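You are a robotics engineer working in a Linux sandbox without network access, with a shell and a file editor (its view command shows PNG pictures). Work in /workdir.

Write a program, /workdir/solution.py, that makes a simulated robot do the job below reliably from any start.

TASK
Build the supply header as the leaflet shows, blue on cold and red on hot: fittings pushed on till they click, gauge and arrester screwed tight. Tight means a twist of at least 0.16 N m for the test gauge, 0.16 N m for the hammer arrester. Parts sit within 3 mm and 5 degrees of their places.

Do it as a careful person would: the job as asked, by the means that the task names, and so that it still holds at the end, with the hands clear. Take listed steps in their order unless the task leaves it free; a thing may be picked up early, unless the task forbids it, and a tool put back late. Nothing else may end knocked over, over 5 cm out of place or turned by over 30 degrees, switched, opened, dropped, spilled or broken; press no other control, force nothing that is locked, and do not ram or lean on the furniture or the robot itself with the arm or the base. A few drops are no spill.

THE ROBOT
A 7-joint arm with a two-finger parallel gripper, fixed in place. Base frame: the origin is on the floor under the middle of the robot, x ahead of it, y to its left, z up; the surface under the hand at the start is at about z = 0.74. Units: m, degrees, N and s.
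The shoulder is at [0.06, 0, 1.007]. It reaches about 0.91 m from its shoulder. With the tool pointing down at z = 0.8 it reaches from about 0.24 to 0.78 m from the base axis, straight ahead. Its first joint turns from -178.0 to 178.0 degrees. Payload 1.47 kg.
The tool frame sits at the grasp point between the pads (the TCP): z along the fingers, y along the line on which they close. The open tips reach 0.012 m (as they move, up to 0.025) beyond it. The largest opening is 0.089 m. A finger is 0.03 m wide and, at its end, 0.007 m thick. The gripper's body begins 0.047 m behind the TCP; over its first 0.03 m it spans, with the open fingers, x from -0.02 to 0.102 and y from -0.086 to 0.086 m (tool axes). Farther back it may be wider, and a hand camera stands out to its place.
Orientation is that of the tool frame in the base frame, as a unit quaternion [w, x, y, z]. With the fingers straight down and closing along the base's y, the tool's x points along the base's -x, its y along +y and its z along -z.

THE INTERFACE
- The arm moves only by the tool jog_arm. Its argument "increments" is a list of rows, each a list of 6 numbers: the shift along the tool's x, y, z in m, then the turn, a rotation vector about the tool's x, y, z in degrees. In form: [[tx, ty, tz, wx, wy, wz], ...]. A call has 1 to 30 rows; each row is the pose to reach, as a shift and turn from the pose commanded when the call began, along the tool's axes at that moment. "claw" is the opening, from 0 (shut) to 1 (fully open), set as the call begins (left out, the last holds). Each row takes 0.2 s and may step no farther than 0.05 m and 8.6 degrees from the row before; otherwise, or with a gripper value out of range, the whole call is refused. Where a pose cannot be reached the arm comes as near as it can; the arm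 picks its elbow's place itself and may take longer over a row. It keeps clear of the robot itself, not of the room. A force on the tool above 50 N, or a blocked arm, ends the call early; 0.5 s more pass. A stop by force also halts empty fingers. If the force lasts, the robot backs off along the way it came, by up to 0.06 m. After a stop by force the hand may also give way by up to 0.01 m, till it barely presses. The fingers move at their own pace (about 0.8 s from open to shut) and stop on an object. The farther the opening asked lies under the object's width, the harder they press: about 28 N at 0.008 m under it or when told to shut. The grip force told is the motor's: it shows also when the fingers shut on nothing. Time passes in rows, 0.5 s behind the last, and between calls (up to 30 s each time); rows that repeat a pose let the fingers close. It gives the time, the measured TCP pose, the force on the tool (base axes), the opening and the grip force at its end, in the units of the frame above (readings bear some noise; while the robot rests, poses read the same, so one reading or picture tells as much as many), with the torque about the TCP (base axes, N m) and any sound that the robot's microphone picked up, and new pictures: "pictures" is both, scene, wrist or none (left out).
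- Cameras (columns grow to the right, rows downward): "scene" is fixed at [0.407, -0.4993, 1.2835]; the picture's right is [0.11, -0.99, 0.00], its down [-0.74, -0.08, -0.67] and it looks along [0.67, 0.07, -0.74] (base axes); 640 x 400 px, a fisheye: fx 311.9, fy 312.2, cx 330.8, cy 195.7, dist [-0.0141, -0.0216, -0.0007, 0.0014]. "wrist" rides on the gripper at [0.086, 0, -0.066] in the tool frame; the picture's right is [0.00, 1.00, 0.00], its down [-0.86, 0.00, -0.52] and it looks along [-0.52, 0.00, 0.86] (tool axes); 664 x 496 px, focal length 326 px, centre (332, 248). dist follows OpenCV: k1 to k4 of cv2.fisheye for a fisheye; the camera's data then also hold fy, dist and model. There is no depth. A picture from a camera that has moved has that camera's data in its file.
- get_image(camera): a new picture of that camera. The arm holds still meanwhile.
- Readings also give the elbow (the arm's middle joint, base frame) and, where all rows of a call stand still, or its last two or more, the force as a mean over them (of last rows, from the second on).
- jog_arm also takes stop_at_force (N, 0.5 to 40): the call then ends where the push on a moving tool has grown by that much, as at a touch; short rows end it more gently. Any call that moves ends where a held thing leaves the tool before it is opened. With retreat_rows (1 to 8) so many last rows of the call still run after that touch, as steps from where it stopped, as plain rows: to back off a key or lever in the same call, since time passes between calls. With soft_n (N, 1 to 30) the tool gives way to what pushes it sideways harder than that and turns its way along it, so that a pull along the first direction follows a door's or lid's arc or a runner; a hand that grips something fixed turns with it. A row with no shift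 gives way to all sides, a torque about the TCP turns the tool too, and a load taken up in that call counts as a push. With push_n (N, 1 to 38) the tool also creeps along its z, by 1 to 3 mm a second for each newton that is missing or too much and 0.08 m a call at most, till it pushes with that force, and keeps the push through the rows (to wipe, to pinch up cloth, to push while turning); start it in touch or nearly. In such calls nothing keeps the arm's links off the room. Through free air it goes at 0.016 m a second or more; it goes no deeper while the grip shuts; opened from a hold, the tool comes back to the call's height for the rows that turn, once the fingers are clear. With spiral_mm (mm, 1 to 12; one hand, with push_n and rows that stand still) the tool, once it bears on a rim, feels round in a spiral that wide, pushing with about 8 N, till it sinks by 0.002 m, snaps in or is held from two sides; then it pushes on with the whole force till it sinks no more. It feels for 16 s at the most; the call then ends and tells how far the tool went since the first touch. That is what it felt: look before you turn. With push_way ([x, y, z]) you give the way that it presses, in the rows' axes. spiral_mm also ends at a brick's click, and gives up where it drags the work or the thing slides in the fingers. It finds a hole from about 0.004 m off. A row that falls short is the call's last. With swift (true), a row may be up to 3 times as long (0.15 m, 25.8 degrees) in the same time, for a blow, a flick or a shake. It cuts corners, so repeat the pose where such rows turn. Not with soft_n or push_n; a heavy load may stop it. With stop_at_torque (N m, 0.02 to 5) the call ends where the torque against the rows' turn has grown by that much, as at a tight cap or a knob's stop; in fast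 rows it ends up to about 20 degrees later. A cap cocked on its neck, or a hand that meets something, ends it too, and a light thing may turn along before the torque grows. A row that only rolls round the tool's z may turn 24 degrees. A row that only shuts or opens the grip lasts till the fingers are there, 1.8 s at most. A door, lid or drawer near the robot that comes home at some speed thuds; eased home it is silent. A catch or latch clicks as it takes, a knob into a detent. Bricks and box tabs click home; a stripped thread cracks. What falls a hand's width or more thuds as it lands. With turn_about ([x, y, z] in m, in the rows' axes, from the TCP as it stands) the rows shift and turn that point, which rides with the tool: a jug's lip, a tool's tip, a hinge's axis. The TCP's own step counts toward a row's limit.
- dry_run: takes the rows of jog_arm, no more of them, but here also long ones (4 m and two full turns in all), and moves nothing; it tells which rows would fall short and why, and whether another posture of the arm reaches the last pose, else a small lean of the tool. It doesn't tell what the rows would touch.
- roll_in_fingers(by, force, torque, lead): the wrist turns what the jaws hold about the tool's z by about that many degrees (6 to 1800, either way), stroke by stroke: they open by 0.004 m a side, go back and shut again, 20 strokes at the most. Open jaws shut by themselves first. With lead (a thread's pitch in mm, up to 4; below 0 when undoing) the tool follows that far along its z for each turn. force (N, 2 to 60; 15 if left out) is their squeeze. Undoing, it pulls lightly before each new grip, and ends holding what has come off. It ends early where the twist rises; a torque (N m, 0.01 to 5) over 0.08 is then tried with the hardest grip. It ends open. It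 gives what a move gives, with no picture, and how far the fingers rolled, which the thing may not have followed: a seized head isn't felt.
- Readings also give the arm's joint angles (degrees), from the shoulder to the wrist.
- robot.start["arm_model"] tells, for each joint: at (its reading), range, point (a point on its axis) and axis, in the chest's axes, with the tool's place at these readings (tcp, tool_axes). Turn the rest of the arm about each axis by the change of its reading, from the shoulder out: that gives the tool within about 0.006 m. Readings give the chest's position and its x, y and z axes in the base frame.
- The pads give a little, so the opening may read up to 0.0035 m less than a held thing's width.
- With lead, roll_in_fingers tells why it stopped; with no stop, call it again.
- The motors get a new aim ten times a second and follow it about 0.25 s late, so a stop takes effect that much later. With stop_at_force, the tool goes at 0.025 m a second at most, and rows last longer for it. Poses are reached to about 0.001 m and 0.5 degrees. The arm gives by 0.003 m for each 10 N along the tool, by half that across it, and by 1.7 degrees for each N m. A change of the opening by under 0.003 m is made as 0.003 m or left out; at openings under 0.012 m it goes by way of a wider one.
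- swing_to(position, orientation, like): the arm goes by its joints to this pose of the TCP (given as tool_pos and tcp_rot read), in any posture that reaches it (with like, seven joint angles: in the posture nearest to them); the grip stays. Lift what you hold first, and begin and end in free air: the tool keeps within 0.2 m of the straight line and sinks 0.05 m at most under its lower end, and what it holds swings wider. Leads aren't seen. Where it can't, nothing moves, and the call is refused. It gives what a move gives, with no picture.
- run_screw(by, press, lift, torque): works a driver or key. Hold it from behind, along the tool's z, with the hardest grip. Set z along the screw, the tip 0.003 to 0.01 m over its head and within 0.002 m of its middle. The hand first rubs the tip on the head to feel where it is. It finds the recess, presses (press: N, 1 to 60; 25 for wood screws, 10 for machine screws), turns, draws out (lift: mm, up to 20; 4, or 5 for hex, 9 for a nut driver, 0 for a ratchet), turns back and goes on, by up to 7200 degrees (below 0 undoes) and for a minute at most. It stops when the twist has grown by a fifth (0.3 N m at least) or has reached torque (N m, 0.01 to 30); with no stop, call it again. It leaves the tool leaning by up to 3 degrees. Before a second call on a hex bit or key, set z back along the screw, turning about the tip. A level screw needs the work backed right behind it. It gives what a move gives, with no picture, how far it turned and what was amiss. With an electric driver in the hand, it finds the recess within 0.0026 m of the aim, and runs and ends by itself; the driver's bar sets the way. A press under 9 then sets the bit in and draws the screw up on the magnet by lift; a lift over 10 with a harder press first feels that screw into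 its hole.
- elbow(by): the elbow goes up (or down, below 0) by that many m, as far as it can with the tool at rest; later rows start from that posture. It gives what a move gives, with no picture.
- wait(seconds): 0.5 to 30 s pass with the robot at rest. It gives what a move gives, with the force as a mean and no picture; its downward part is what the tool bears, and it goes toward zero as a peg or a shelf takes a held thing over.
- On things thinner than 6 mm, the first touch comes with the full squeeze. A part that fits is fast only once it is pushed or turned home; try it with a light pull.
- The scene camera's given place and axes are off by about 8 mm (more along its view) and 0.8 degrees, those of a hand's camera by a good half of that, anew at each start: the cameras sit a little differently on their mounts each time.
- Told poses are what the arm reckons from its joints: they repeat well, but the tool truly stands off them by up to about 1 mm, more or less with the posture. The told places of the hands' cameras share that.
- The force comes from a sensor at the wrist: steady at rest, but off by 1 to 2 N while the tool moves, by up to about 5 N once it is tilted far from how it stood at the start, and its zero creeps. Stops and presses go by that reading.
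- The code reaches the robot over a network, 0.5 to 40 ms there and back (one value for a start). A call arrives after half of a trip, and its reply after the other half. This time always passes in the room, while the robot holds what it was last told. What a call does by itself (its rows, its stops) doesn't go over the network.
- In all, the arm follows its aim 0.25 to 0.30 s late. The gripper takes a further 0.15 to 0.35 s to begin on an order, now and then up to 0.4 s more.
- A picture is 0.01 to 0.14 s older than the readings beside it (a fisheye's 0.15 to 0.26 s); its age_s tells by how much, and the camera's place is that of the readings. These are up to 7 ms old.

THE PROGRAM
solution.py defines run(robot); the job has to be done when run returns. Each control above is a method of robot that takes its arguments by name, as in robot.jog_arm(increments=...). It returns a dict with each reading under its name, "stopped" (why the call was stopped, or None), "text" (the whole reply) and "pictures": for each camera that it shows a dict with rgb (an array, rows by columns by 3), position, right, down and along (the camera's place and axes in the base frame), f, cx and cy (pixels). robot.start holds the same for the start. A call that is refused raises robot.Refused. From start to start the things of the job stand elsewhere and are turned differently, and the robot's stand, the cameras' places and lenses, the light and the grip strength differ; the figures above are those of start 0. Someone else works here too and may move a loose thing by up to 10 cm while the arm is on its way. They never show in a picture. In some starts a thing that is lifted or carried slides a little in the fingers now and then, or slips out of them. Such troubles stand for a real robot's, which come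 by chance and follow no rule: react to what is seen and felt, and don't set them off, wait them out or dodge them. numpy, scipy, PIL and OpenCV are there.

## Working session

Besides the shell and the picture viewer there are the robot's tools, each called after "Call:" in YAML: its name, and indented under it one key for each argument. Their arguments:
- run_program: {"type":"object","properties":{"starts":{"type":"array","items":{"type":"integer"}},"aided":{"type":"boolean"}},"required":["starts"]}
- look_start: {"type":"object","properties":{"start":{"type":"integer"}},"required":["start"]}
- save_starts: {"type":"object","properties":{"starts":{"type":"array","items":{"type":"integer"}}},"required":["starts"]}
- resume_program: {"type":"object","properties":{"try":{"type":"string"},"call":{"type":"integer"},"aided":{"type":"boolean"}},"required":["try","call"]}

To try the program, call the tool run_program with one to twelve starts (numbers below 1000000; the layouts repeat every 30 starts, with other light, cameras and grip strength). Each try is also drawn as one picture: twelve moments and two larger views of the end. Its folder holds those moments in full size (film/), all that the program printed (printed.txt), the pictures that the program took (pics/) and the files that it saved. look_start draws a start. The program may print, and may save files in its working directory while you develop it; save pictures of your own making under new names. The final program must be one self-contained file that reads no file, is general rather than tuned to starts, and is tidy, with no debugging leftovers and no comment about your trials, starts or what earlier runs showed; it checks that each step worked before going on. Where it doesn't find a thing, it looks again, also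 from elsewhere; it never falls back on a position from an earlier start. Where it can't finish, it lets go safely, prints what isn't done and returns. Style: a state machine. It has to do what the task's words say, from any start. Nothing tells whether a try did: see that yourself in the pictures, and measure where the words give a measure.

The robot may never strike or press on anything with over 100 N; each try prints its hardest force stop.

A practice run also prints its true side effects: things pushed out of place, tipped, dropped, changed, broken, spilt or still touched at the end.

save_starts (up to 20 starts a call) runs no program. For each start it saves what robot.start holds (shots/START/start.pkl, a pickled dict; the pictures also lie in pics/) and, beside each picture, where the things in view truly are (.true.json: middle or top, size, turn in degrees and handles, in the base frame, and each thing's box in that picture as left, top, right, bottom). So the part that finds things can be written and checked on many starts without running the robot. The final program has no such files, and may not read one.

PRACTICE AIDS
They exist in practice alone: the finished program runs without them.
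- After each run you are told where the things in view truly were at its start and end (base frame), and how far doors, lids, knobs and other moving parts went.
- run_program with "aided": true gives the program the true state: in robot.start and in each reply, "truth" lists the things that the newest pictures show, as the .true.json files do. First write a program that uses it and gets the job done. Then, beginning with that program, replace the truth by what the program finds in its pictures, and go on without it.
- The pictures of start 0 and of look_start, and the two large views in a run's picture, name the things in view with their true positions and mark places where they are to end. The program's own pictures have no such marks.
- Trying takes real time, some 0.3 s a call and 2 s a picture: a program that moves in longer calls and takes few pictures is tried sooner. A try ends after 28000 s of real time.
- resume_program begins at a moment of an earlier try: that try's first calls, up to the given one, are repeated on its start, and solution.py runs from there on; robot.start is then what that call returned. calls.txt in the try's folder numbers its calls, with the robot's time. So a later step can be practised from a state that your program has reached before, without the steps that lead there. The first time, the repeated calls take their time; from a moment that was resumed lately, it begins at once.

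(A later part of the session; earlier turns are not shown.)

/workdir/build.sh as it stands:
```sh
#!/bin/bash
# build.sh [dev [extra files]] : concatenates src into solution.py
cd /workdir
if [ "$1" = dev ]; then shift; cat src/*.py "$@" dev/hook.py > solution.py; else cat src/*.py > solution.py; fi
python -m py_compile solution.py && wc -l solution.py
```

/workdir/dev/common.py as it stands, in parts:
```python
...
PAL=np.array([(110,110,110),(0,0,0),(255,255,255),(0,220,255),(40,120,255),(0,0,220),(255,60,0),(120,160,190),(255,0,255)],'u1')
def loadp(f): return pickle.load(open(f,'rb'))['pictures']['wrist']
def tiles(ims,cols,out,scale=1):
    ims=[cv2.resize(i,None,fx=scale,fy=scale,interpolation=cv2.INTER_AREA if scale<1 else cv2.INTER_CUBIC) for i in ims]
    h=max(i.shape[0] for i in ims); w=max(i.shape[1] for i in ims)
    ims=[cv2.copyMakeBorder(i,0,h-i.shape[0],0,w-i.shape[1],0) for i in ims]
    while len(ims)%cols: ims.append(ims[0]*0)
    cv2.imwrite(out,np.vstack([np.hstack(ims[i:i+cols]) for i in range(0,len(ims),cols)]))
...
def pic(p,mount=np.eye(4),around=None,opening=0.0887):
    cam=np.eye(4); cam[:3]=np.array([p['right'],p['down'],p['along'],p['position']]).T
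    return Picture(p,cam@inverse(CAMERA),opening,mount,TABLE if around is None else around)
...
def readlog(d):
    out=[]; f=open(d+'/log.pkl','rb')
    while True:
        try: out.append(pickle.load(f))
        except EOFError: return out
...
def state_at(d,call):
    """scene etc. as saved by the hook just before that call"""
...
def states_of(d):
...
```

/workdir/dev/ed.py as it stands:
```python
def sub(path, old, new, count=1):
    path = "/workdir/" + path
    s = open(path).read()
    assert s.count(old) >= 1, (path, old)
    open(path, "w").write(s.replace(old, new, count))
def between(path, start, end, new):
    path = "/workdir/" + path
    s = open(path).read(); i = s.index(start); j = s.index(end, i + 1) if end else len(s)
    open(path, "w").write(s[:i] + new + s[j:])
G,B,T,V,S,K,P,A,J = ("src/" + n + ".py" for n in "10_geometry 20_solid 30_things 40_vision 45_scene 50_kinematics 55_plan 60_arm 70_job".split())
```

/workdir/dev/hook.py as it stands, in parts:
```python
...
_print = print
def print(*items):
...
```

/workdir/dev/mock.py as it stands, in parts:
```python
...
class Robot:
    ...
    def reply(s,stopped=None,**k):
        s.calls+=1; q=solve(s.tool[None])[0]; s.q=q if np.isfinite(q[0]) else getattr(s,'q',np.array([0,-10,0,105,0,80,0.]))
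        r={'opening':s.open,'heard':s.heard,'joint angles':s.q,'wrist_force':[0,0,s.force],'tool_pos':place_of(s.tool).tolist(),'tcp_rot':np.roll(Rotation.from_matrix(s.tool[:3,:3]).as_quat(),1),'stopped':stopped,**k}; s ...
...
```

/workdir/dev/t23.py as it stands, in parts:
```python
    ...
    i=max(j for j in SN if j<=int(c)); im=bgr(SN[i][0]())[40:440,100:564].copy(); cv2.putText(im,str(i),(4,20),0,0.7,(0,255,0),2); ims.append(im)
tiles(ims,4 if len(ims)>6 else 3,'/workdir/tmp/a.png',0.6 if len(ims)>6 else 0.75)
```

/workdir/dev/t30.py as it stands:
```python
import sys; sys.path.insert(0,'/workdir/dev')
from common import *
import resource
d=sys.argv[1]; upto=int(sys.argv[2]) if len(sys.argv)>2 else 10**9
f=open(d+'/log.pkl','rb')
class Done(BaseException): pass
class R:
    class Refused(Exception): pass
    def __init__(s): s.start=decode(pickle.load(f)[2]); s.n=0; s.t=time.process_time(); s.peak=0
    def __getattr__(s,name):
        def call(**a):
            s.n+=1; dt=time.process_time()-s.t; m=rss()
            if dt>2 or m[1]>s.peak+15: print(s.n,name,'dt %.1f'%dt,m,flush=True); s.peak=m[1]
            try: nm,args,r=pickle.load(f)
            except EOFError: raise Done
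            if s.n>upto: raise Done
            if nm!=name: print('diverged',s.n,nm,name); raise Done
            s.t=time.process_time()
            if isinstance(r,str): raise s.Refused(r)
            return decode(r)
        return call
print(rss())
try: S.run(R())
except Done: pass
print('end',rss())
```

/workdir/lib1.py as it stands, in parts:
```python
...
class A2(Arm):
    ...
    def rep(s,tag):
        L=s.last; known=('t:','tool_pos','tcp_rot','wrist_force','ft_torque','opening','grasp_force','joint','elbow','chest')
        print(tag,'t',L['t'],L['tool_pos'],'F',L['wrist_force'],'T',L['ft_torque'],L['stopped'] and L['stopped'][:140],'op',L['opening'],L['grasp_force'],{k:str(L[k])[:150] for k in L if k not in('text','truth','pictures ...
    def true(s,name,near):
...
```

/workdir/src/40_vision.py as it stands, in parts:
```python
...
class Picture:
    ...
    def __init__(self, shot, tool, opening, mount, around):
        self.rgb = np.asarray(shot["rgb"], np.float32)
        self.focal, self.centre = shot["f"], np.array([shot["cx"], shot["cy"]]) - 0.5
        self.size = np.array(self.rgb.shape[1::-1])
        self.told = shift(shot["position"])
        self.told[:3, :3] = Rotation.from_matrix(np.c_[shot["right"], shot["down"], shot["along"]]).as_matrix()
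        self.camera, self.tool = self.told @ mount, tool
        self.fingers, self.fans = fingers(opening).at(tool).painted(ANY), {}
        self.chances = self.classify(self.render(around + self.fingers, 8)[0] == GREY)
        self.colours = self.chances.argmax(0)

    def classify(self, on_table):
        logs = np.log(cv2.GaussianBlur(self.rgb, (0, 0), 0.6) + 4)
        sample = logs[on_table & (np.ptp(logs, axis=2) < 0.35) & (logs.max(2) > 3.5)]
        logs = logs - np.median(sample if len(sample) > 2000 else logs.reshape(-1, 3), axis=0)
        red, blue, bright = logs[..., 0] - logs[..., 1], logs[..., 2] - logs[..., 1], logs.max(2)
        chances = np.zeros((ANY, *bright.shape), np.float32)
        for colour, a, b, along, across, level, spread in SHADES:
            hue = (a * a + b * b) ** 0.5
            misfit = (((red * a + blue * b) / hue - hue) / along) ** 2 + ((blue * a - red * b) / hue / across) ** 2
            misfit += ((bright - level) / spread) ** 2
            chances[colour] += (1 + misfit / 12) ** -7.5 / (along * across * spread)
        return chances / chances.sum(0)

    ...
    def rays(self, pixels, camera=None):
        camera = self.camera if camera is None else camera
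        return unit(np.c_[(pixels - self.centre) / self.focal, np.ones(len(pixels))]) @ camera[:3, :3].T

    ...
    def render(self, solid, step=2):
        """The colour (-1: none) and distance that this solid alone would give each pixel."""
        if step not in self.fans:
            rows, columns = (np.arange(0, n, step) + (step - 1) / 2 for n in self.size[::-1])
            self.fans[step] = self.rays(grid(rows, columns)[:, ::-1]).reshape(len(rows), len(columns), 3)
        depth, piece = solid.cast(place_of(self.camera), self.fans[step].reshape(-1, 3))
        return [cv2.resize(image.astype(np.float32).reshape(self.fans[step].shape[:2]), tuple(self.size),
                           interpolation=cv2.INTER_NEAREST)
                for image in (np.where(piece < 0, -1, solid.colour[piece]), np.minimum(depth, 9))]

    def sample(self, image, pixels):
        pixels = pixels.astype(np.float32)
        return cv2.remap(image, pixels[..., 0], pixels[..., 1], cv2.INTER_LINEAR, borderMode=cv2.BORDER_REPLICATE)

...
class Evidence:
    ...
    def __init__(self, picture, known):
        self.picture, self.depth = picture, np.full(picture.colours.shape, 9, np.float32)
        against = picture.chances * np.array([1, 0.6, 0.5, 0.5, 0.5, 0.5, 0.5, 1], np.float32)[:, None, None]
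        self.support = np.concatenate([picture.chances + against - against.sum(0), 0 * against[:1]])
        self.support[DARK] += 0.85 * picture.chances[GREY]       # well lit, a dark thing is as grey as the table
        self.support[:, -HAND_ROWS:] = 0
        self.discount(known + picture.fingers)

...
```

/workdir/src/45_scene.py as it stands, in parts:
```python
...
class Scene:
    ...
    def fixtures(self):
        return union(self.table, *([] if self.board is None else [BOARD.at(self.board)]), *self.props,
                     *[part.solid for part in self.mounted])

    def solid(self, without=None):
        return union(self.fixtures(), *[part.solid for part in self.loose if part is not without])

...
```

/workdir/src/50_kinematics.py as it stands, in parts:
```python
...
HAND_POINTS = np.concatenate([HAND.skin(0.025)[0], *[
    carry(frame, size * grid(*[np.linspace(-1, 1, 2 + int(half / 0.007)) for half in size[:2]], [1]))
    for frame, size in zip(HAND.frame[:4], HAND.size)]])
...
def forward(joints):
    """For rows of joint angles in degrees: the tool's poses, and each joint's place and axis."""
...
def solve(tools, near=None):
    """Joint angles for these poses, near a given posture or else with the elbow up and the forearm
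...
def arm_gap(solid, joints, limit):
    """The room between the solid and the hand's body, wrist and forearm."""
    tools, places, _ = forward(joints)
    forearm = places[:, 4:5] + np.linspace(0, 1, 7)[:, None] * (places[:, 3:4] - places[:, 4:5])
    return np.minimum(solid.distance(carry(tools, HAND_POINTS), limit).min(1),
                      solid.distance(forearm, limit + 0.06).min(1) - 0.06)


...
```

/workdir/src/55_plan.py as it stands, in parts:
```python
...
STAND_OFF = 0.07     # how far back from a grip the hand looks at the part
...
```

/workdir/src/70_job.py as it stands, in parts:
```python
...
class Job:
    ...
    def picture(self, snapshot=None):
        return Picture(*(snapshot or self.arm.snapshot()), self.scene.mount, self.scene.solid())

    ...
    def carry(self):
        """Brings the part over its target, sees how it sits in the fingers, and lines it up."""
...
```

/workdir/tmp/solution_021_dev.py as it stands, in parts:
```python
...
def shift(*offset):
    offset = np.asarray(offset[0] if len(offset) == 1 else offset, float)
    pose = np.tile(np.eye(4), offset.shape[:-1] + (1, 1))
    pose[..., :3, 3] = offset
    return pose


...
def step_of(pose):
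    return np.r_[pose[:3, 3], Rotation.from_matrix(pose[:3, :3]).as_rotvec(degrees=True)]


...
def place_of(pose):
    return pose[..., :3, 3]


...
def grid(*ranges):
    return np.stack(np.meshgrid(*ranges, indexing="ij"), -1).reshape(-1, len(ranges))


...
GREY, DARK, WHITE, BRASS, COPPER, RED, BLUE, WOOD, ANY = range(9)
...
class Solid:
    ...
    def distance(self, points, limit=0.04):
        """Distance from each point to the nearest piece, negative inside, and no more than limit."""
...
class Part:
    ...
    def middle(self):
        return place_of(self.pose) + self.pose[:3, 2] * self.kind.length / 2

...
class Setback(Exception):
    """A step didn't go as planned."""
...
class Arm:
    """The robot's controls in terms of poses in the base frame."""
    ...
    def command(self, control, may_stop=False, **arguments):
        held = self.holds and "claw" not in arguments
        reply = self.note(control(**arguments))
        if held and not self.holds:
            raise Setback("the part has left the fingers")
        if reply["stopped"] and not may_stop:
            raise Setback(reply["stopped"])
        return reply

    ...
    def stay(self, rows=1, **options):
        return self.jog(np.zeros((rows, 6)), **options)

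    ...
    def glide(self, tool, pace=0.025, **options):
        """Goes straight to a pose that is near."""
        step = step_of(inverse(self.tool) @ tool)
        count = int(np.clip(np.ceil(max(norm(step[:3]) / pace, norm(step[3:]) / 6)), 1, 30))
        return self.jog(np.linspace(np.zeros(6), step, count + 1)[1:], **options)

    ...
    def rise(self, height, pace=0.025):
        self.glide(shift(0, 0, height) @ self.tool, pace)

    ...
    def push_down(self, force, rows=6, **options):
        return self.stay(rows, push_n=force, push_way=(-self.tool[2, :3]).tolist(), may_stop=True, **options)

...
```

```bash
cd /workdir/dev; export OMP_NUM_THREADS=1 OPENBLAS_NUM_THREADS=1; cat > t31.py <<'E'
from common import *
import collections
for d in sorted(glob.glob('/workdir/runs/019_*')+glob.glob('/workdir/runs/02*')):
    try: L=readlog(d)
    except Exception as e: print(d,e); continue
    c=collections.Counter(); notes=[]
    for i,(n,a,r) in enumerate(L):
        if not isinstance(r,dict): continue
        t=r.get('text','')
        if 'snap' in str(r.get('heard')): c[a.get('push_n','other')]+=1
        if 'blocked' in str(r.get('stopped')): notes.append((i,'B',a.get('push_n'),r['stopped'][str(r['stopped']).find('(')+1:][:22],r.get('mean force'),r.get('heard')))
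        for line in t.split('\n'):
            if 'leant' in line or 'struck' in line or 'rammed' in line: notes.append((i,line))
    print(d[-11:],dict(c),notes)
E
python t31.py
```

```text
/019_start0 {38: 1, 28: 1} []
019_start10 {28: 2} []
019_start11 {38: 2} []
019_start12 {28: 2} []
019_start19 {28: 2} []
/019_start2 {28: 2} []
019_start26 {28: 2} []
019_start28 {38: 1, 28: 1} []
/019_start4 {28: 3} []
/019_start5 {38: 2} []
/019_start7 {28: 1, 38: 1} []
/019_start8 {28: 2} []
020_start30 {38: 3, 28: 3, 18: 1} []
020_start32 {28: 10, 18: 2, 38: 2} []
020_start34 {} []
020_start35 {38: 7, 28: 6, 18: 1} []
020_start37 {28: 4, 18: 2, 38: 1} []
020_start40 {28: 5, 38: 2} []
020_start41 {28: 9, 38: 4, 18: 1} []
020_start42 {28: 8, 38: 5, 18: 1} []
020_start49 {28: 10, 18: 2, 38: 2} []
020_start54 {38: 2, 28: 1} []
020_start56 {38: 5, 18: 2, 28: 7} []
020_start58 {28: 6, 38: 7, 18: 1} []
021_start63 {38: 3, 28: 5, 18: 6} []
021_start66 {28: 8, 38: 4, 18: 2} []
021_start69 {} []
021_start73 {28: 8, 38: 4, 18: 2} []
021_start74 {38: 5, 28: 8, 18: 1} []
021_start75 {28: 10, 38: 2, 18: 2} []
021_start76 {38: 10, 28: 4} []
021_start77 {28: 8, 38: 6} []
021_start78 {28: 10, 38: 3, 18: 1} []
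021_start80 {28: 7, 38: 5, 18: 2} []
021_start81 {28: 9, 38: 5} []
021_start82 {38: 6, 18: 2, 28: 6} []
022_start30 {38: 5, 28: 9} []
022_start34 {38: 8, 28: 6} [(994, 'B', 38, 'hand on something outs', [-1.83, -0.66, 34.44], None), (1088, 'B', 38, 'hand on something outs', [-2.12, -0.04, 34.75], None), (1179, 'B', 38, 'hand on something outs', [-2.11, -0.73, 34.74], None), (1405, 'B', 38, 'hand on something outs', [-2.61, -0.1, 34.4], 'snap')]
022_start37 {} []
022_start40 {28: 10, 38: 4} []
022_start54 {38: 4, 28: 5, 18: 5} [(892, 'the forearm leant on something, up to 12 N'), (893, 'the forearm leant on something, up to 20 N'), (894, 'the forearm leant on something, up to 28 N'), (895, 'B', None, 'forearm on something o', None, None), (895, 'the forearm leant on something, up to 39 N'), (896, 'the forearm leant on something, up to 5 N'), (897, 'the forearm leant on something, up to 6 N')]
022_start61 {38: 10, 18: 2, 28: 2} []
022_start69 {28: 6, 38: 7, 18: 1} []
022_start79 {28: 9, 18: 3, 38: 2} []
022_start83 {28: 8, 38: 6} []
022_start85 {28: 10, 38: 4} []
022_start87 {28: 9, 38: 5} []
022_start89 {38: 4, 18: 2, 28: 8} []
```

```bash
cd /workdir/dev; export OMP_NUM_THREADS=1 OPENBLAS_NUM_THREADS=1; cat > t32.py <<'E'
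from common import *
d='/workdir/runs/022_start54'; L=readlog(d); st=state_at(d,891); sc=st.scene
print(step_of(sc.board), [ (p.kind.name,p.middle.round(3)) for p in sc.loose])
sol=sc.solid(st.move.part)
want=st.move.grip.tool; print('want',step_of(want), solve(want[None]))
for j in (np.array(L[892][2]['joint angles']),np.array(L[895][2]['joint angles']),solve(want[None])[0], np.array(L[936][2]['joint angles'])):
    tools,places,piv=forward(j[None]); print(j.round(1)); print(places[0].round(3)); 
    t=np.linspace(0,1,21)
    fore=places[0,4]+t[:,None]*(places[0,3]-places[0,4])
    print('forearm',(sol.distance(fore,0.2)*1000).round())
    wrist=places[0,5]+t[::4,None]*(places[0,6]-places[0,5]); print('wrist',(sol.distance(wrist,0.2)*1000).round())
    print('hand',sol.distance(carry(tools[0],HAND_POINTS),0.2).min(), 'gap',arm_gap(sol,j[None],0.04))
    for p in sc.mounted[8:]: print('  ',p.kind.name,p.middle.round(3),(p.solid.distance(fore,0.2).min()*1000).round(), p.solid.distance(fore,0.2).argmin())
print(L[0][2]['arm_model'])
E
python t32.py; ls ../runs/022_start54/film
```

```text
[ 0.6105  0.1382  0.74    0.      0.     -0.1051] [('end cap', array([0.786, 0.427, 0.754])), ('end cap', array([ 0.493, -0.167,  0.754])), ('end cap', array([ 0.56 , -0.155,  0.754]))]
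want [   0.7768    0.423     0.7795 -162.8533  -39.0976  -43.6364] [[31.1717 77.9101 -0.8439 34.9165 -2.1162 37.2656  5.5575]]
[ 28.2  77.4   7.7  35.2 -12.6  37.6   8.8]
[[0.06  0.    1.007]
 [0.06  0.    1.007]
 [0.312 0.135 1.071]
 [0.319 0.147 1.02 ]
 [0.615 0.326 0.961]
 [0.615 0.326 0.961]
 [0.711 0.388 0.915]]
forearm [ 76.  77.  75.  73.  74.  78.  84.  92. 103. 115. 128. 142. 157. 173. 188. 200. 200. 200. 200. 200. 200.]
wrist [ 76.  78.  87. 100. 117. 135.]
hand 0.05860516965337 gap [0.0132]
   blue tail [0.651 0.253 0.884] 83.0 0
   blue tail [0.651 0.178 0.884] 144.0 2
   red tail [0.57  0.023 0.884] 200.0 0
   red tail [0.57  0.098 0.884] 176.0 8
   end cap [0.651 0.253 0.918] 76.0 0
[ 28.4  77.5   7.2  35.2 -12.7  37.    9. ]
[[0.06  0.    1.007]
 [0.06  0.    1.007]
 [0.312 0.136 1.07 ]
 [0.318 0.147 1.02 ]
 [0.614 0.326 0.96 ]
 [0.614 0.326 0.96 ]
 [0.711 0.389 0.915]]
forearm [ 76.  77.  74.  72.  73.  77.  83.  91. 102. 114. 128. 142. 157. 172. 188. 200. 200. 200. 200. 200. 200.]
wrist [ 76.  78.  87. 100. 117. 136.]
hand 0.058233408244415745 gap [0.0122]
   blue tail [0.651 0.253 0.884] 83.0 0
   blue tail [0.651 0.178 0.884] 145.0 2
   red tail [0.57  0.023 0.884] 200.0 0
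   red tail [0.57  0.098 0.884] 176.0 8
   end cap [0.651 0.253 0.918] 76.0 0
[31.2 77.9 -0.8 34.9 -2.1 37.3  5.6]
[[0.06  0.    1.007]
 [0.06  0.    1.007]
 [0.305 0.148 1.068]
 [0.315 0.153 1.017]
 [0.612 0.331 0.956]
 [0.612 0.331 0.956]
 [0.71  0.389 0.909]]
forearm [ 79.  79.  73.  70.  71.  75.  81.  90. 101. 113. 127. 141. 156. 172. 187. 200. 200. 200. 200. 200. 200.]
wrist [ 79.  81.  89. 102. 118. 136.]
hand 0.05222769473067962 gap [0.0104]
   blue tail [0.651 0.253 0.884] 85.0 0
   blue tail [0.651 0.178 0.884] 148.0 2
   red tail [0.57  0.023 0.884] 200.0 0
   red tail [0.57  0.098 0.884] 180.0 8
   end cap [0.651 0.253 0.918] 79.0 0
[ 38.4  74.6  -9.3  45.7 -39.6  29.6  69.9]
[[0.06  0.    1.007]
 [0.06  0.    1.007]
 [0.281 0.175 1.085]
 [0.297 0.177 1.035]
 [0.578 0.361 0.931]
 [0.578 0.361 0.931]
 [0.667 0.43  0.881]]
forearm [ 94.  87.  83.  82.  84.  89.  97. 107. 118. 131. 144. 158. 173. 188. 200. 200. 200. 200. 200. 200. 200.]
wrist [ 94. 107. 123. 138. 137. 124.]
hand 0.02855325183141125 gap [0.0224]
   blue tail [0.651 0.253 0.884] 122.0 0
   blue tail [0.651 0.178 0.884] 185.0 2
   red tail [0.57  0.023 0.884] 200.0 0
   red tail [0.57  0.098 0.884] 200.0 0
   end cap [0.651 0.253 0.918] 117.0 0
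{'at': [31.2, 1.33, 3.46, 108.68, -0.14, 70.02, -145.32], 'range': [[-175.0, 175.0], [-116.0, 118.0], [-175.0, 175.0], [-3.0, 181.0], [-175.0, 175.0], [-95.0, 178.0], [-175.0, 175.0]], 'point': [[0.06, 0.0, 0.0], [0.06, 0.0, 0.0], [0.0658, 0.0035, 0.2929], [0.109, 0.0334, 0.2917], [0.3955, 0.2315, 0.2473], [0.3955, 0.2315, 0.2473], [0.458, 0.2747, 0.1503]], 'axis': [[0.0, 0.0, 1.0], [-0.518, 0.8554, 0.0], [0.0199, 0.012, 0.9997], [-0.5687, 0.8226, 0.0014], [0.7726, 0.5348, -0.3422], [-0.5694, 0.8221, -0.001], [0.0001, -0.0011, -1.0]], 'slides': [False, False, False, False, False, False, False], 'tcp': [0.458, 0.2745, 0.0005], 'tool_axes': [[-1.0, -0.0005, -0.0001], [-0.0005, 1.0, -0.0011], [0.0001, -0.0011, -1.0]]}
00_0s.png
01_44s.png
02_92s.png
03_167s.png
04_271s.png
05_421s.png
06_730s.png
07_903s.png
08_1113s.png
09_1450s.png
10_1790s.png
11_2162s.png
```

View /workdir/runs/022_start54/film/10_1790s.png

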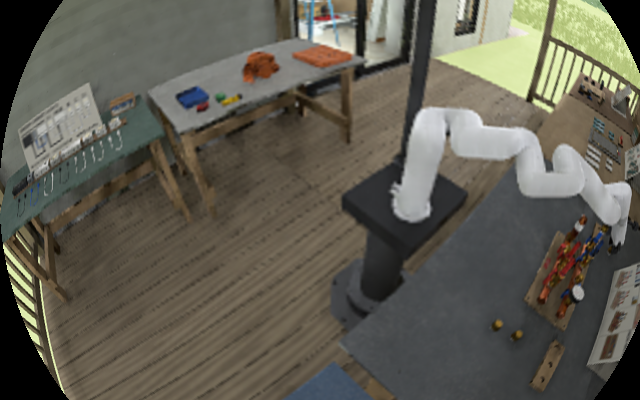

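View /workdir/runs/022_start54/film.png

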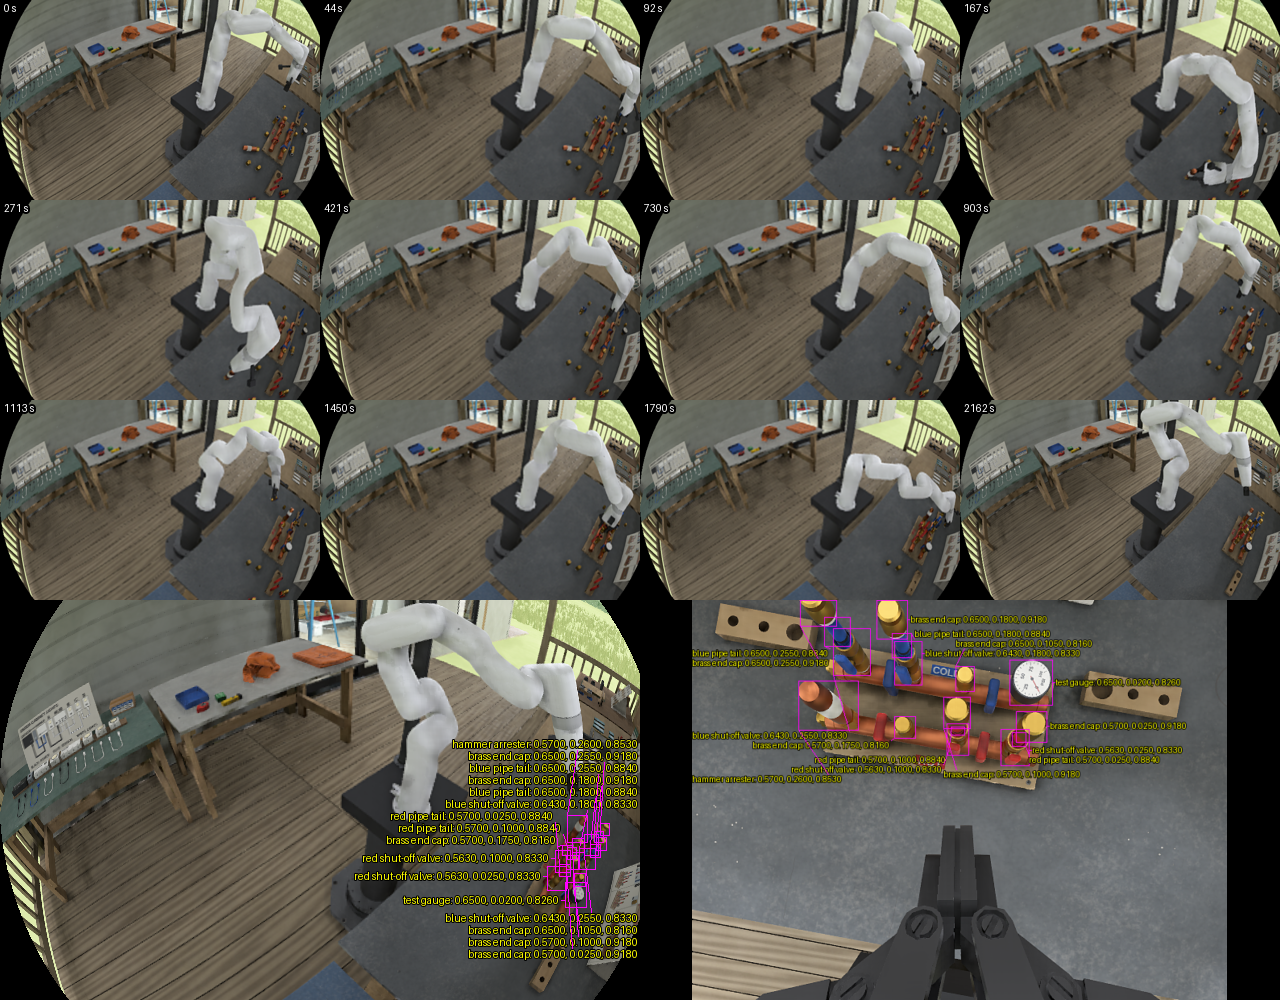

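```bash
cd /workdir/dev; export OMP_NUM_THREADS=1 OPENBLAS_NUM_THREADS=1; cat ../runs/022_start54/pics/000_scene.json; cat > t33.py <<'E'
from common import *
import re,os
def proj(cam,P):
    R=np.array([cam['right'],cam['down'],cam['along']]); q=(P-cam['position'])@R.T
    r=np.hypot(q[:,0],q[:,1]); th=np.arctan2(r,q[:,2]); k=cam['dist']
    td=th*(1+k[0]*th**2+k[1]*th**4+k[2]*th**6+k[3]*th**8)
    return np.c_[cam['cx']+cam['f']*td*q[:,0]/r, cam['cy']+cam['fy']*td*q[:,1]/r]
ims=[]
for spec in sys.argv[1:]:
    run,fr=spec.split(':'); d='/workdir/runs/'+run; L=readlog(d); cam={k:(np.array(v) if isinstance(v,(list,tuple)) else v) for k,v in L[0][2]['pictures']['scene'].items()}
    f=glob.glob(f'{d}/film/{fr}_*')[0]; t=float(re.search(r'_(\d+)s',os.path.basename(f)).group(1))
    rs=[r for n,a,r in L if isinstance(r,dict) and 'joint angles' in r]; r=min(rs,key=lambda r:abs(r['t']-t)); j=np.array(r['joint angles'])
    tools,pl,pv=forward(j[None]); pl,pv=pl[0],pv[0]; im=cv2.resize(cv2.imread(f),None,fx=3,fy=3,interpolation=cv2.INTER_CUBIC)
    P=lambda p:tuple((proj(cam,np.array([p]))[0]*3+1).astype(int).tolist())
    w=pl[4]; az=pv[4]; ay=pv[5]; ax=np.cross(ay,az)
    cv2.line(im,P(w),P(w-0.3425*az),(0,0,255),1); cv2.line(im,P(w),P(w+0.1*ay),(0,255,0),1); cv2.line(im,P(w),P(w+0.1*ax),(255,0,0),1)
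    cv2.line(im,P(pl[6]),P(place_of(tools[0])),(0,255,255),1); cv2.circle(im,P(pl[3]),3,(255,0,255),-1)
    for s in (0.05,0.1,0.15,0.2): cv2.circle(im,P(w-s*az),2,(0,0,255),-1)
    cv2.circle(im,P(w+0.05*ay),2,(0,255,0),-1); cv2.circle(im,P(w+0.05*ax),2,(255,0,0),-1)
    c=np.clip(P(w-0.08*az),250,[1920-250,1200-250]); im=im[c[1]-250:c[1]+250,c[0]-250:c[0]+250].copy(); cv2.putText(im,f"{spec} dt{r['t']-t:.1f} j5={j[4]:.0f}",(5,15),0,0.5,(0,255,0)); ims.append(im)
tiles(ims,3,'/workdir/tmp/a.png')
E
python t33.py 022_start54:00 022_start54:03 022_start54:04 022_start54:10 022_start54:06 022_start54:11
```

```text
{"position": [0.3945, -0.6451, 1.4567], "right": [0.6677, 0.7444, 0.0], "down": [0.5292, -0.4746, -0.7034], "along": [-0.5236, 0.4696, -0.7108], "f": 311.9, "cx": 330.8, "cy": 195.7, "fy": 312.2, "dist": [-0.0141, -0.0216, -0.0007, 0.0014], "model": "fisheye", "age_s": 0.248}
```

View /workdir/tmp/a.png

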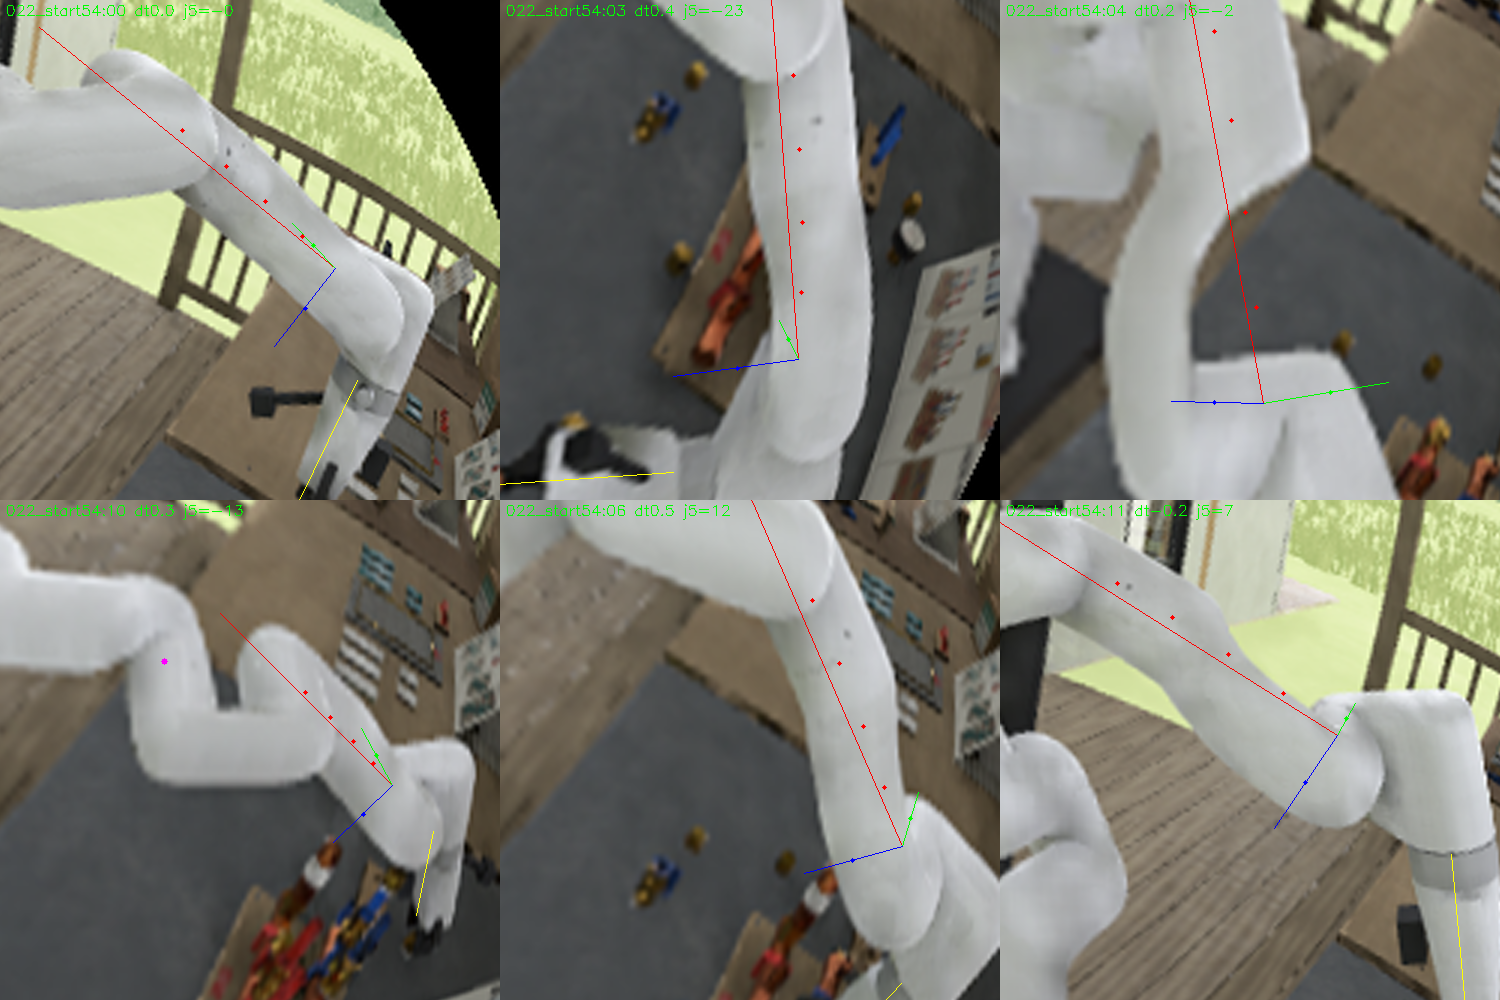

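```bash
cd /workdir; cp -r src tmp/src_022
cd dev; export OMP_NUM_THREADS=1 OPENBLAS_NUM_THREADS=1; python - <<'E'
from ed import *
sub(K,'''    """The room between the solid and the hand's body, wrist and forearm."""
    tools, places, _ = forward(joints)
    forearm = places[:, 4:5] + np.linspace(0, 1, 7)[:, None] * (places[:, 3:4] - places[:, 4:5])
    return np.minimum(solid.distance(carry(tools, HAND_POINTS), limit).min(1),
                      solid.distance(forearm, limit + 0.06).min(1) - 0.06)
''','''    """The room between the solid and the hand's body, the forearm, and its bend beside the wrist."""
    tools, places, pivots = forward(joints)
    forearm = places[:, 4:5] + np.linspace(0, 1, 7)[:, None] * (places[:, 3:4] - places[:, 4:5])
    bend = places[:, 4:5] - 0.065 * pivots[:, 5:6] - np.linspace(0, 0.1, 4)[:, None] * pivots[:, 4:5]
    return np.min([solid.distance(points, limit + radius).min(1) - radius
                   for points, radius in ((carry(tools, HAND_POINTS), 0), (forearm, 0.06), (bend, 0.045))], 0)
''')
sub(A,'''        if reply["stopped"] and not may_stop:
            raise Setback(reply["stopped"])
''','''        if not may_stop and (reply["stopped"] or "leant on" in reply["text"]):
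            raise Setback(reply["stopped"] or "the arm has touched something")
''')
sub(V,'''        self.rgb = np.asarray(shot["rgb"], np.float32)''','''        self.rgb = np.asarray(shot["rgb"])''')
sub(V,'''        self.colours = self.chances.argmax(0)''','''        self.colours = self.chances.argmax(0).astype(np.uint8)''')
sub(V,'''cv2.GaussianBlur(self.rgb, (0, 0), 0.6)''','''cv2.GaussianBlur(self.rgb.astype(np.float32), (0, 0), 0.6)''')
sub(V,'''        return chances / chances.sum(0)''','''        return (chances / chances.sum(0)).astype(np.float16)''')
sub(V,'''        pixels = pixels.astype(np.float32)
''','''        image, pixels = image.astype(np.float32), pixels.astype(np.float32)
''')
sub(V,'''        against = picture.chances * np.array([1, 0.6, 0.5, 0.5, 0.5, 0.5, 0.5, 1], np.float32)[:, None, None]
        self.support = np.concatenate([picture.chances + against - against.sum(0), 0 * against[:1]])
        self.support[DARK] += 0.85 * picture.chances[GREY]       # well lit, a dark thing is as grey as the table
''','''        chances = picture.chances.astype(np.float32)
        against = chances * np.array([1, 0.6, 0.5, 0.5, 0.5, 0.5, 0.5, 1], np.float32)[:, None, None]
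        chances[DARK] += 0.85 * chances[GREY]        # well lit, a dark thing is as grey as the table
        self.support = np.zeros((ANY + 1, *self.depth.shape), np.float16)
        self.support[:ANY] = chances + against - against.sum(0)
''')
sub(V,'''self.rays(grid(rows, columns)[:, ::-1]).reshape(len(rows), len(columns), 3)''','''self.rays(grid(rows, columns)[:, ::-1]).reshape(len(rows), len(columns), 3)''')
E
cd ..; timeout 500 python dev/t30.py runs/022_start37
cat > dev/t34.py <<'E'
from common import *
# least gap of the bend on logged postures
for d in sorted(glob.glob('/workdir/runs/021_*')+glob.glob('/workdir/runs/022_*')):
    L=readlog(d); sts=states_of(d); keys=sorted(sts); res=[]
    for a,b in zip(keys,keys[1:]+[len(L)]):
        sc=sts[a].scene
        if sc.board is None or len(sc.mounted)<1: continue
        js=[(i,L[i][2]['joint angles']) for i in range(a,min(b,len(L))) if isinstance(L[i][2],dict) and 'joint angles' in L[i][2]]
        if not js: continue
        tools,places,pivots=forward(np.array([j for _,j in js]))
        bend = places[:, 4:5] - 0.065 * pivots[:, 5:6] - np.linspace(0, 0.1, 4)[:, None] * pivots[:, 4:5]
        g=sc.fixtures().distance(bend,0.1).min(1)-0.045
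        res+=[(round(x*1000),i) for x,(i,_) in zip(g,js)]
    print(d[-11:],sorted(res)[:6])
E
cd dev; python t34.py
```

```text
(80, 80)
1 swing_to dt 0.0 (84, 84)
6 jog_arm dt 0.9 (135, 142)
found 16 parts
42 jog_arm dt 26.2 (183, 273)
end (181, 273)
021_start63 [(33, 661), (34, 658), (34, 659), (34, 660), (55, 106), (55, 107)]
021_start66 [(55, 111), (55, 112), (55, 113), (55, 114), (55, 115), (55, 116)]
021_start69 [(53, 176), (55, 126), (55, 127), (55, 128), (55, 129), (55, 130)]
021_start73 [(33, 600), (33, 601), (33, 602), (34, 599), (52, 634), (53, 633)]
021_start74 [(35, 296), (37, 295), (38, 297), (38, 298), (55, 106), (55, 107)]
021_start75 [(54, 304), (55, 109), (55, 110), (55, 111), (55, 112), (55, 113)]
021_start76 [(36, 790), (36, 791), (37, 788), (37, 789), (47, 824), (47, 825)]
021_start77 [(-23, 412), (-22, 411), (-19, 410), (-3, 408), (-2, 409), (5, 404)]
021_start78 [(55, 218), (55, 219), (55, 220), (55, 221), (55, 222), (55, 223)]
021_start80 [(55, 126), (55, 127), (55, 128), (55, 129), (55, 130), (55, 131)]
021_start81 [(28, 261), (28, 262), (35, 260), (50, 814), (50, 815), (51, 816)]
021_start82 [(55, 129), (55, 130), (55, 131), (55, 132), (55, 133), (55, 134)]
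022_start30 [(55, 153), (55, 154), (55, 155), (55, 156), (55, 157), (55, 158)]
022_start34 [(-8, 1280), (-8, 1283), (-7, 1281), (-7, 1282), (15, 1284), (37, 970)]
022_start37 []
022_start40 [(31, 735), (31, 737), (31, 738), (32, 736), (55, 131), (55, 132)]
022_start54 [(-11, 893), (-10, 892), (-10, 894), (-10, 895), (-10, 896), (44, 934)]
022_start61 [(53, 607), (53, 608), (53, 609), (55, 131), (55, 132), (55, 133)]
022_start69 [(55, 223), (55, 224), (55, 225), (55, 226), (55, 227), (55, 228)]
022_start79 [(32, 603), (33, 604), (33, 605), (34, 606), (39, 634), (40, 636)]
022_start83 [(55, 109), (55, 110), (55, 111), (55, 112), (55, 113), (55, 114)]
022_start85 [(55, 153), (55, 154), (55, 155), (55, 156), (55, 157), (55, 158)]
022_start87 [(52, 817), (52, 819), (52, 820), (54, 818), (55, 173), (55, 174)]
022_start89 [(29, 742), (29, 743), (30, 744), (31, 741), (53, 745), (55, 152)]
```

```bash
cd /workdir/dev; export OMP_NUM_THREADS=1 OPENBLAS_NUM_THREADS=1; python - <<'E'
from ed import *
sub(K,'0.065 * pivots[:, 5:6]','0.06 * pivots[:, 5:6]')
sub(K,'(bend, 0.045)','(bend, 0.042)')
E
cat t7.py; cat t4.py; cat > x_push.py <<'E'


def run(robot):
    arm = Arm(robot)
    arm.squeezes = True
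    for force in (18, 28, 38):
        if arm.clicks < 1:
            r = arm.push_down(force, soft_n=2)
            _print(force, arm.force, r["stopped"], r.get("heard"), r["tool_pos"])
    if arm.clicks < 1:
        more = min(44 - arm.force[2], 40)
        r = arm.glide(shift(0, 0, -0.0004 * more) @ arm.tool, 0.0006, stop_at_force=more, may_stop=True)
        _print(r["text"])
    arm.rise(STAND_OFF, 0.01)
    _print(arm.force, arm.clicks)
E
cd ..; ./build.sh dev dev/x_push.py
```

```text
from common import *
N=[int(a) for a in sys.argv[1:]] or range(30)
AB={END_CAP:'c',TEST_GAUGE:'G',HAMMER_ARRESTER:'A',BLUE_VALVE:'v',RED_VALVE:'v',BLUE_TAIL:'t',RED_TAIL:'t'}
def go(q,tool,solid,pts):
    g=solve(tool[None])[0]; w=route(solid,q,g,pts,1) if np.isfinite(g[0]) else None
    if w is None and np.isfinite(g[0]): w=route(solid,q,g,pts,0.4); out.append('tight')
    if w is None: out.append('NOROUTE')
    return g if np.isfinite(g[0]) else q
def do(m):
    global q
    T=m.grip.tool; T2=m.target@m.grip.pose
    go(q,T@shift(0,0,-STAND_OFF),sc.solid(),finger_points(m.grip.opening)); sc.loose.remove(m.part)
    q=solve((shift(0,0,0.025)@T)[None])[0]
    if not np.isfinite(q[0]): out.append('NOLIFT'); q=solve(T[None])[0]
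    go(q,shift(0,0,HOVER+0.018*m.mounts)@T2,sc.solid(),np.r_[finger_points(m.grip.width),carry(inverse(m.grip.pose),m.part.kind.skin[0])])
    q=solve((T2@shift(0,0,-STAND_OFF))[None])[0]
    new=Part(m.part.kind,m.target); (sc.mounted if m.mounts else sc.loose).append(new)
    out.append(f"{AB[new.kind]}{lean(T):.0f}{'e' if abs(m.grip.pose[2,1])>0.9 else ''}{'s%d'%round((m.grip.opening-m.grip.width-SLACK)/0.0008) if m.grip.opening-m.grip.width>SLACK+1e-4 else ''}{'>' if m.mounts else '^' if new.tilt<10 else '_'}{lean(T2):.0f}")
    if m.mounts and not new.kind.lead:
        P=fingertip_pose(new.middle+new.kind.length/2*Z,sc.solid(),T2)
        if P is None: out.append('NOPRESS')
        else:
            q=go(q,shift(0,0,0.026)@P,sc.solid(),finger_points(0))
            if lean(P)>1: out[-1]+=f'p{lean(P):.0f}'
    if m.mounts and new.kind.lever:
        P=pose_over(new,sc.solid())
        if P is None: out.append('NOVIEW'); return new
        q=go(q,P,sc.solid(),finger_points(0.06))
        if (inverse(new.pose)@P)[0,0]>0: out[-1]+='N'
    return new
for n in N:
    sc=load_scene(n); sc.loose=true_layout(n)[1]; out=[]; t0=time.time(); q=np.array([0,-10,0,105,0,80,0.])
    for p in list(sc.loose):
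        if gets_walled_in(sc,p):
            out.append('PARK'); m=plan_move(sc,p,None)
            if m: do(m)
            else: out.append('FAIL '+p.kind.name+str(p.middle.round(3)))
    for seat in SEATS:
        for k in range(4):
            m=None
            for p in sorted([p for p in sc.loose if p.kind is seat.kind],key=lambda p:(p.tilt>10,norm(p.middle-place_of(seat.pose(sc.board))))):
                m=plan_move(sc,p,seat)
                if m: break
            if not m: out.append('FAIL '+p.kind.name+str(p.middle.round(3))); sc.mounted.append(Part(seat.kind,seat.pose(sc.board))); break
            do(m)
            if m.mounts: break
        else: out.append('LOOP')
    print(n,round(time.time()-t0),*out,flush=True)
from common import *
N=[int(a) for a in sys.argv[1:]] or range(30)
def cmp(parts,found):
    out=[]; used=set(); worst=[0,0]
    for p in parts:
        f=min(found,key=lambda f:norm(f.middle-p.middle)) if found else None
        d=norm(f.middle-p.middle) if f else 9
        if d>0.02: out.append(f'MISS {p.kind.name} {p.middle.round(2)}'); continue
        used.add(f); a=angle_between(f.pose[:3,2],p.pose[:3,2]); l=angle_between(f.pose[:3,0],p.pose[:3,0]) if p.kind.lever else 0
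        if f.kind is not p.kind or a>12 or l>15 or d>0.007: out.append(f'BAD {p.kind.name} {p.middle.round(2)} as {f.kind.name} d{d*1000:.0f} a{a:.0f} l{l:.0f}')
        else: worst=np.maximum(worst,[d*1000,max(a,l)])
    out+=[f'EXTRA {f.kind.name} {f.middle.round(2)} t{f.tilt:.0f}' for f in found if f not in used]
    return np.round(worst,1),out
if __name__=='__main__':
  for n in N:
    board,parts,oth=true_layout(n); sh=shots_of(survey_dir(n)); sc=Scene(); T=[time.time()]
    mk=lambda i:Picture(*sh[i][:3],sc.mount,sc.fixtures())
    for i in (2,3,1,4,0,5):
        if sc.find_board(mk(i)): break
    e0=step_of(inverse(board)@sc.board); T.append(time.time())
    az=heading(place_of(board)-SHOULDER); ok=sc.calibrate([mk(i) for i in range(10) if i>5 or abs(-75+30*i-az)<50]); e=step_of(inverse(board)@sc.board); T.append(time.time())
    az=heading(place_of(board)-SHOULDER); Ps=[mk(i) for i in range(10) if i>5 or abs(-75+30*i-az)<62]
    ok2=sc.find_props(Ps); T.append(time.time())
    racks=[(step_of(inverse(board)@r.frame[0])[[0,1,5]]*[1000,1000,1]).round() for r in sc.props[1:]]
    lf=[t for t in oth if t['name']=='leaflet']
    L=sc.props[0].frame[0] if sc.props else np.eye(4); le=(np.round((place_of(L)-lf[0]['centre'])[:2]*1000),round(wrapped(heading(L[:3,1])-180-lf[0]['yaw']))) if lf else ''
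    sc.find_parts(Ps); found=sc.loose; T.append(time.time())
    print(n,ok,ok2,(e[[0,1,5]]*[1000,1000,1]).round(1),*racks,*le,np.diff(T).round(1),*cmp(parts,found),flush=True)
    pickle.dump((sc.mount,sc.board,[vars(p) for p in sc.props]),open(f'/workdir/tmp/scene{n}.pkl','wb'))
1962 solution.py
```

```bash
cd /workdir/dev; export OMP_NUM_THREADS=1 OPENBLAS_NUM_THREADS=1; nohup python t7.py > ../tmp/t7_ctx7.txt 2>&1 &
echo started
```

```text
started
```

Call:
resume_program:
  try: "022_start34"
  call: 991
  aided: true

```text
start 34: the program ran to its end; ended at 2077 s after 5 calls; force stops 0; side effects: none; picture: runs/023_start34/film.png
truly, at the start (base frame, m): blue shut-off valve middle [0.567, 0.385, 0.751], turned -116.0 degrees; blue pipe tail middle [0.75, 0.54, 0.785], turned -90.0 degrees; brass end cap middle [0.814, 0.304, 0.754], turned 173.0 degrees; blue shut-off valve middle [0.46, 0.467, 0.751], turned -153.0 degrees; blue pipe tail middle [0.75, 0.49, 0.785], turned -90.0 degrees; brass end cap middle [0.559, 0.219, 0.754], turned -179.0 degrees; brass end cap middle [0.611, 0.493, 0.754], turned -39.0 degrees; test gauge middle [0.676, 0.476, 0.764], turned -108.0 degrees; red shut-off valve middle [0.764, 0.011, 0.751], turned 116.0 degrees; red pipe tail middle [0.75, -0.16, 0.785], turned -90.0 degrees; brass end cap middle [0.681, -0.243, 0.754], turned 124.0 degrees; red shut-off valve middle [0.529, 0.02, 0.751], turned 101.0 degrees; red pipe tail middle [0.75, -0.11, 0.785], turned -90.0 degrees; brass end cap middle [0.611, -0.016, 0.754], turned -60.0 degrees; brass end cap middle [0.619, -0.112, 0.754], turned 101.0 degrees; hammer arrester middle [0.839, 0.235, 0.754], turned 106.0 degrees
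truly, at the end (base frame, m): blue shut-off valve middle [0.693, 0.305, 0.833], turned -90.0 degrees; blue pipe tail middle [0.75, 0.54, 0.785], turned -90.0 degrees; brass end cap middle [0.62, 0.225, 0.816], turned 67.0 degrees; blue shut-off valve middle [0.693, 0.23, 0.833], turned -90.0 degrees; blue pipe tail middle [0.7, 0.305, 0.885], turned -94.0 degrees; brass end cap middle [0.7, 0.155, 0.816], turned -159.0 degrees; brass end cap middle [0.611, 0.493, 0.754], turned -39.0 degrees; test gauge middle [0.7, 0.07, 0.826], turned -131.0 degrees; red shut-off valve middle [0.613, 0.15, 0.833], turned -90.0 degrees; red pipe tail middle [0.75, -0.16, 0.785], turned -90.0 degrees; brass end cap middle [0.681, -0.243, 0.754], turned 124.0 degrees; red shut-off valve middle [0.613, 0.075, 0.833], turned -92.0 degrees; red pipe tail middle [0.75, -0.11, 0.785], turned -90.0 degrees; brass end cap middle [0.611, -0.016, 0.754], turned -60.0 degrees; brass end cap middle [0.619, -0.112, 0.754], turned 101.0 degrees; hammer arrester middle [0.62, 0.31, 0.853], turned -177.0 degrees
18 [ 0.8  0.6 16.6] None None [0.705, 0.3067, 0.9496]
28 [-0.4 -0.1 27.3] None None [0.7049, 0.307, 0.9492]
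38 [0.6 0.6 2.5] stopped in row 6: the arm was blocked (hand on something outside); the commanded pose is now the measured one None [0.705, 0.3071, 0.9501]
t: 2074.5
tool_pos: [0.7051, 0.3073, 0.9495]
tcp_rot: [-0.103, 0.86, -0.496, 0.059]
wrist_force: [-7.8, -2.8, 18.9]
ft_torque: [-0.15, 0.28, 0.03]
opening: 0.0
grasp_force: 20.4
joint angles: [24.9, 41.4, 0.4, 64.8, 1.0, 60.4, 84.6]
elbow: [0.271, 0.098, 1.192]
joints allow a turn about the tool's z of: [100.0, -280.0]
chest position: [-0.0004, -0.0001, 1.0071]
chest axes: [[1.0, 0.0, 0.0007], [0.0, 1.0, 0.0003], [-0.0007, -0.0003, 1.0]]
stops so far: 1
[0.6 0.5 0.1] 0
```

```bash
cd /workdir; cat > dev/x_push.py <<'E'


def run(robot):
    arm = Arm(robot)
    arm.squeezes = True
    def show(name, r):
        _print(name, arm.force, r.get("mean force"), r["stopped"], r.get("heard"), r["tool_pos"], (place_of(forward(arm.joints[None])[0][0]) - place_of(arm.tool)).round(4))
    show("0", arm.stay())
    for force in (18, 28):
        show(force, arm.push_down(force, soft_n=2))
    show(38, arm.push_down(38, 4, soft_n=2))
    for i in range(3):
        if arm.clicks < 1:
            r = arm.glide(shift(0, 0, -0.004) @ arm.tool, 0.002, may_stop=True)
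            show("more", r)
            if r["stopped"]: break
    arm.rise(STAND_OFF, 0.01)
    _print(arm.force, arm.clicks)
E
./build.sh dev dev/x_push.py
```

```text
1965 solution.py
```

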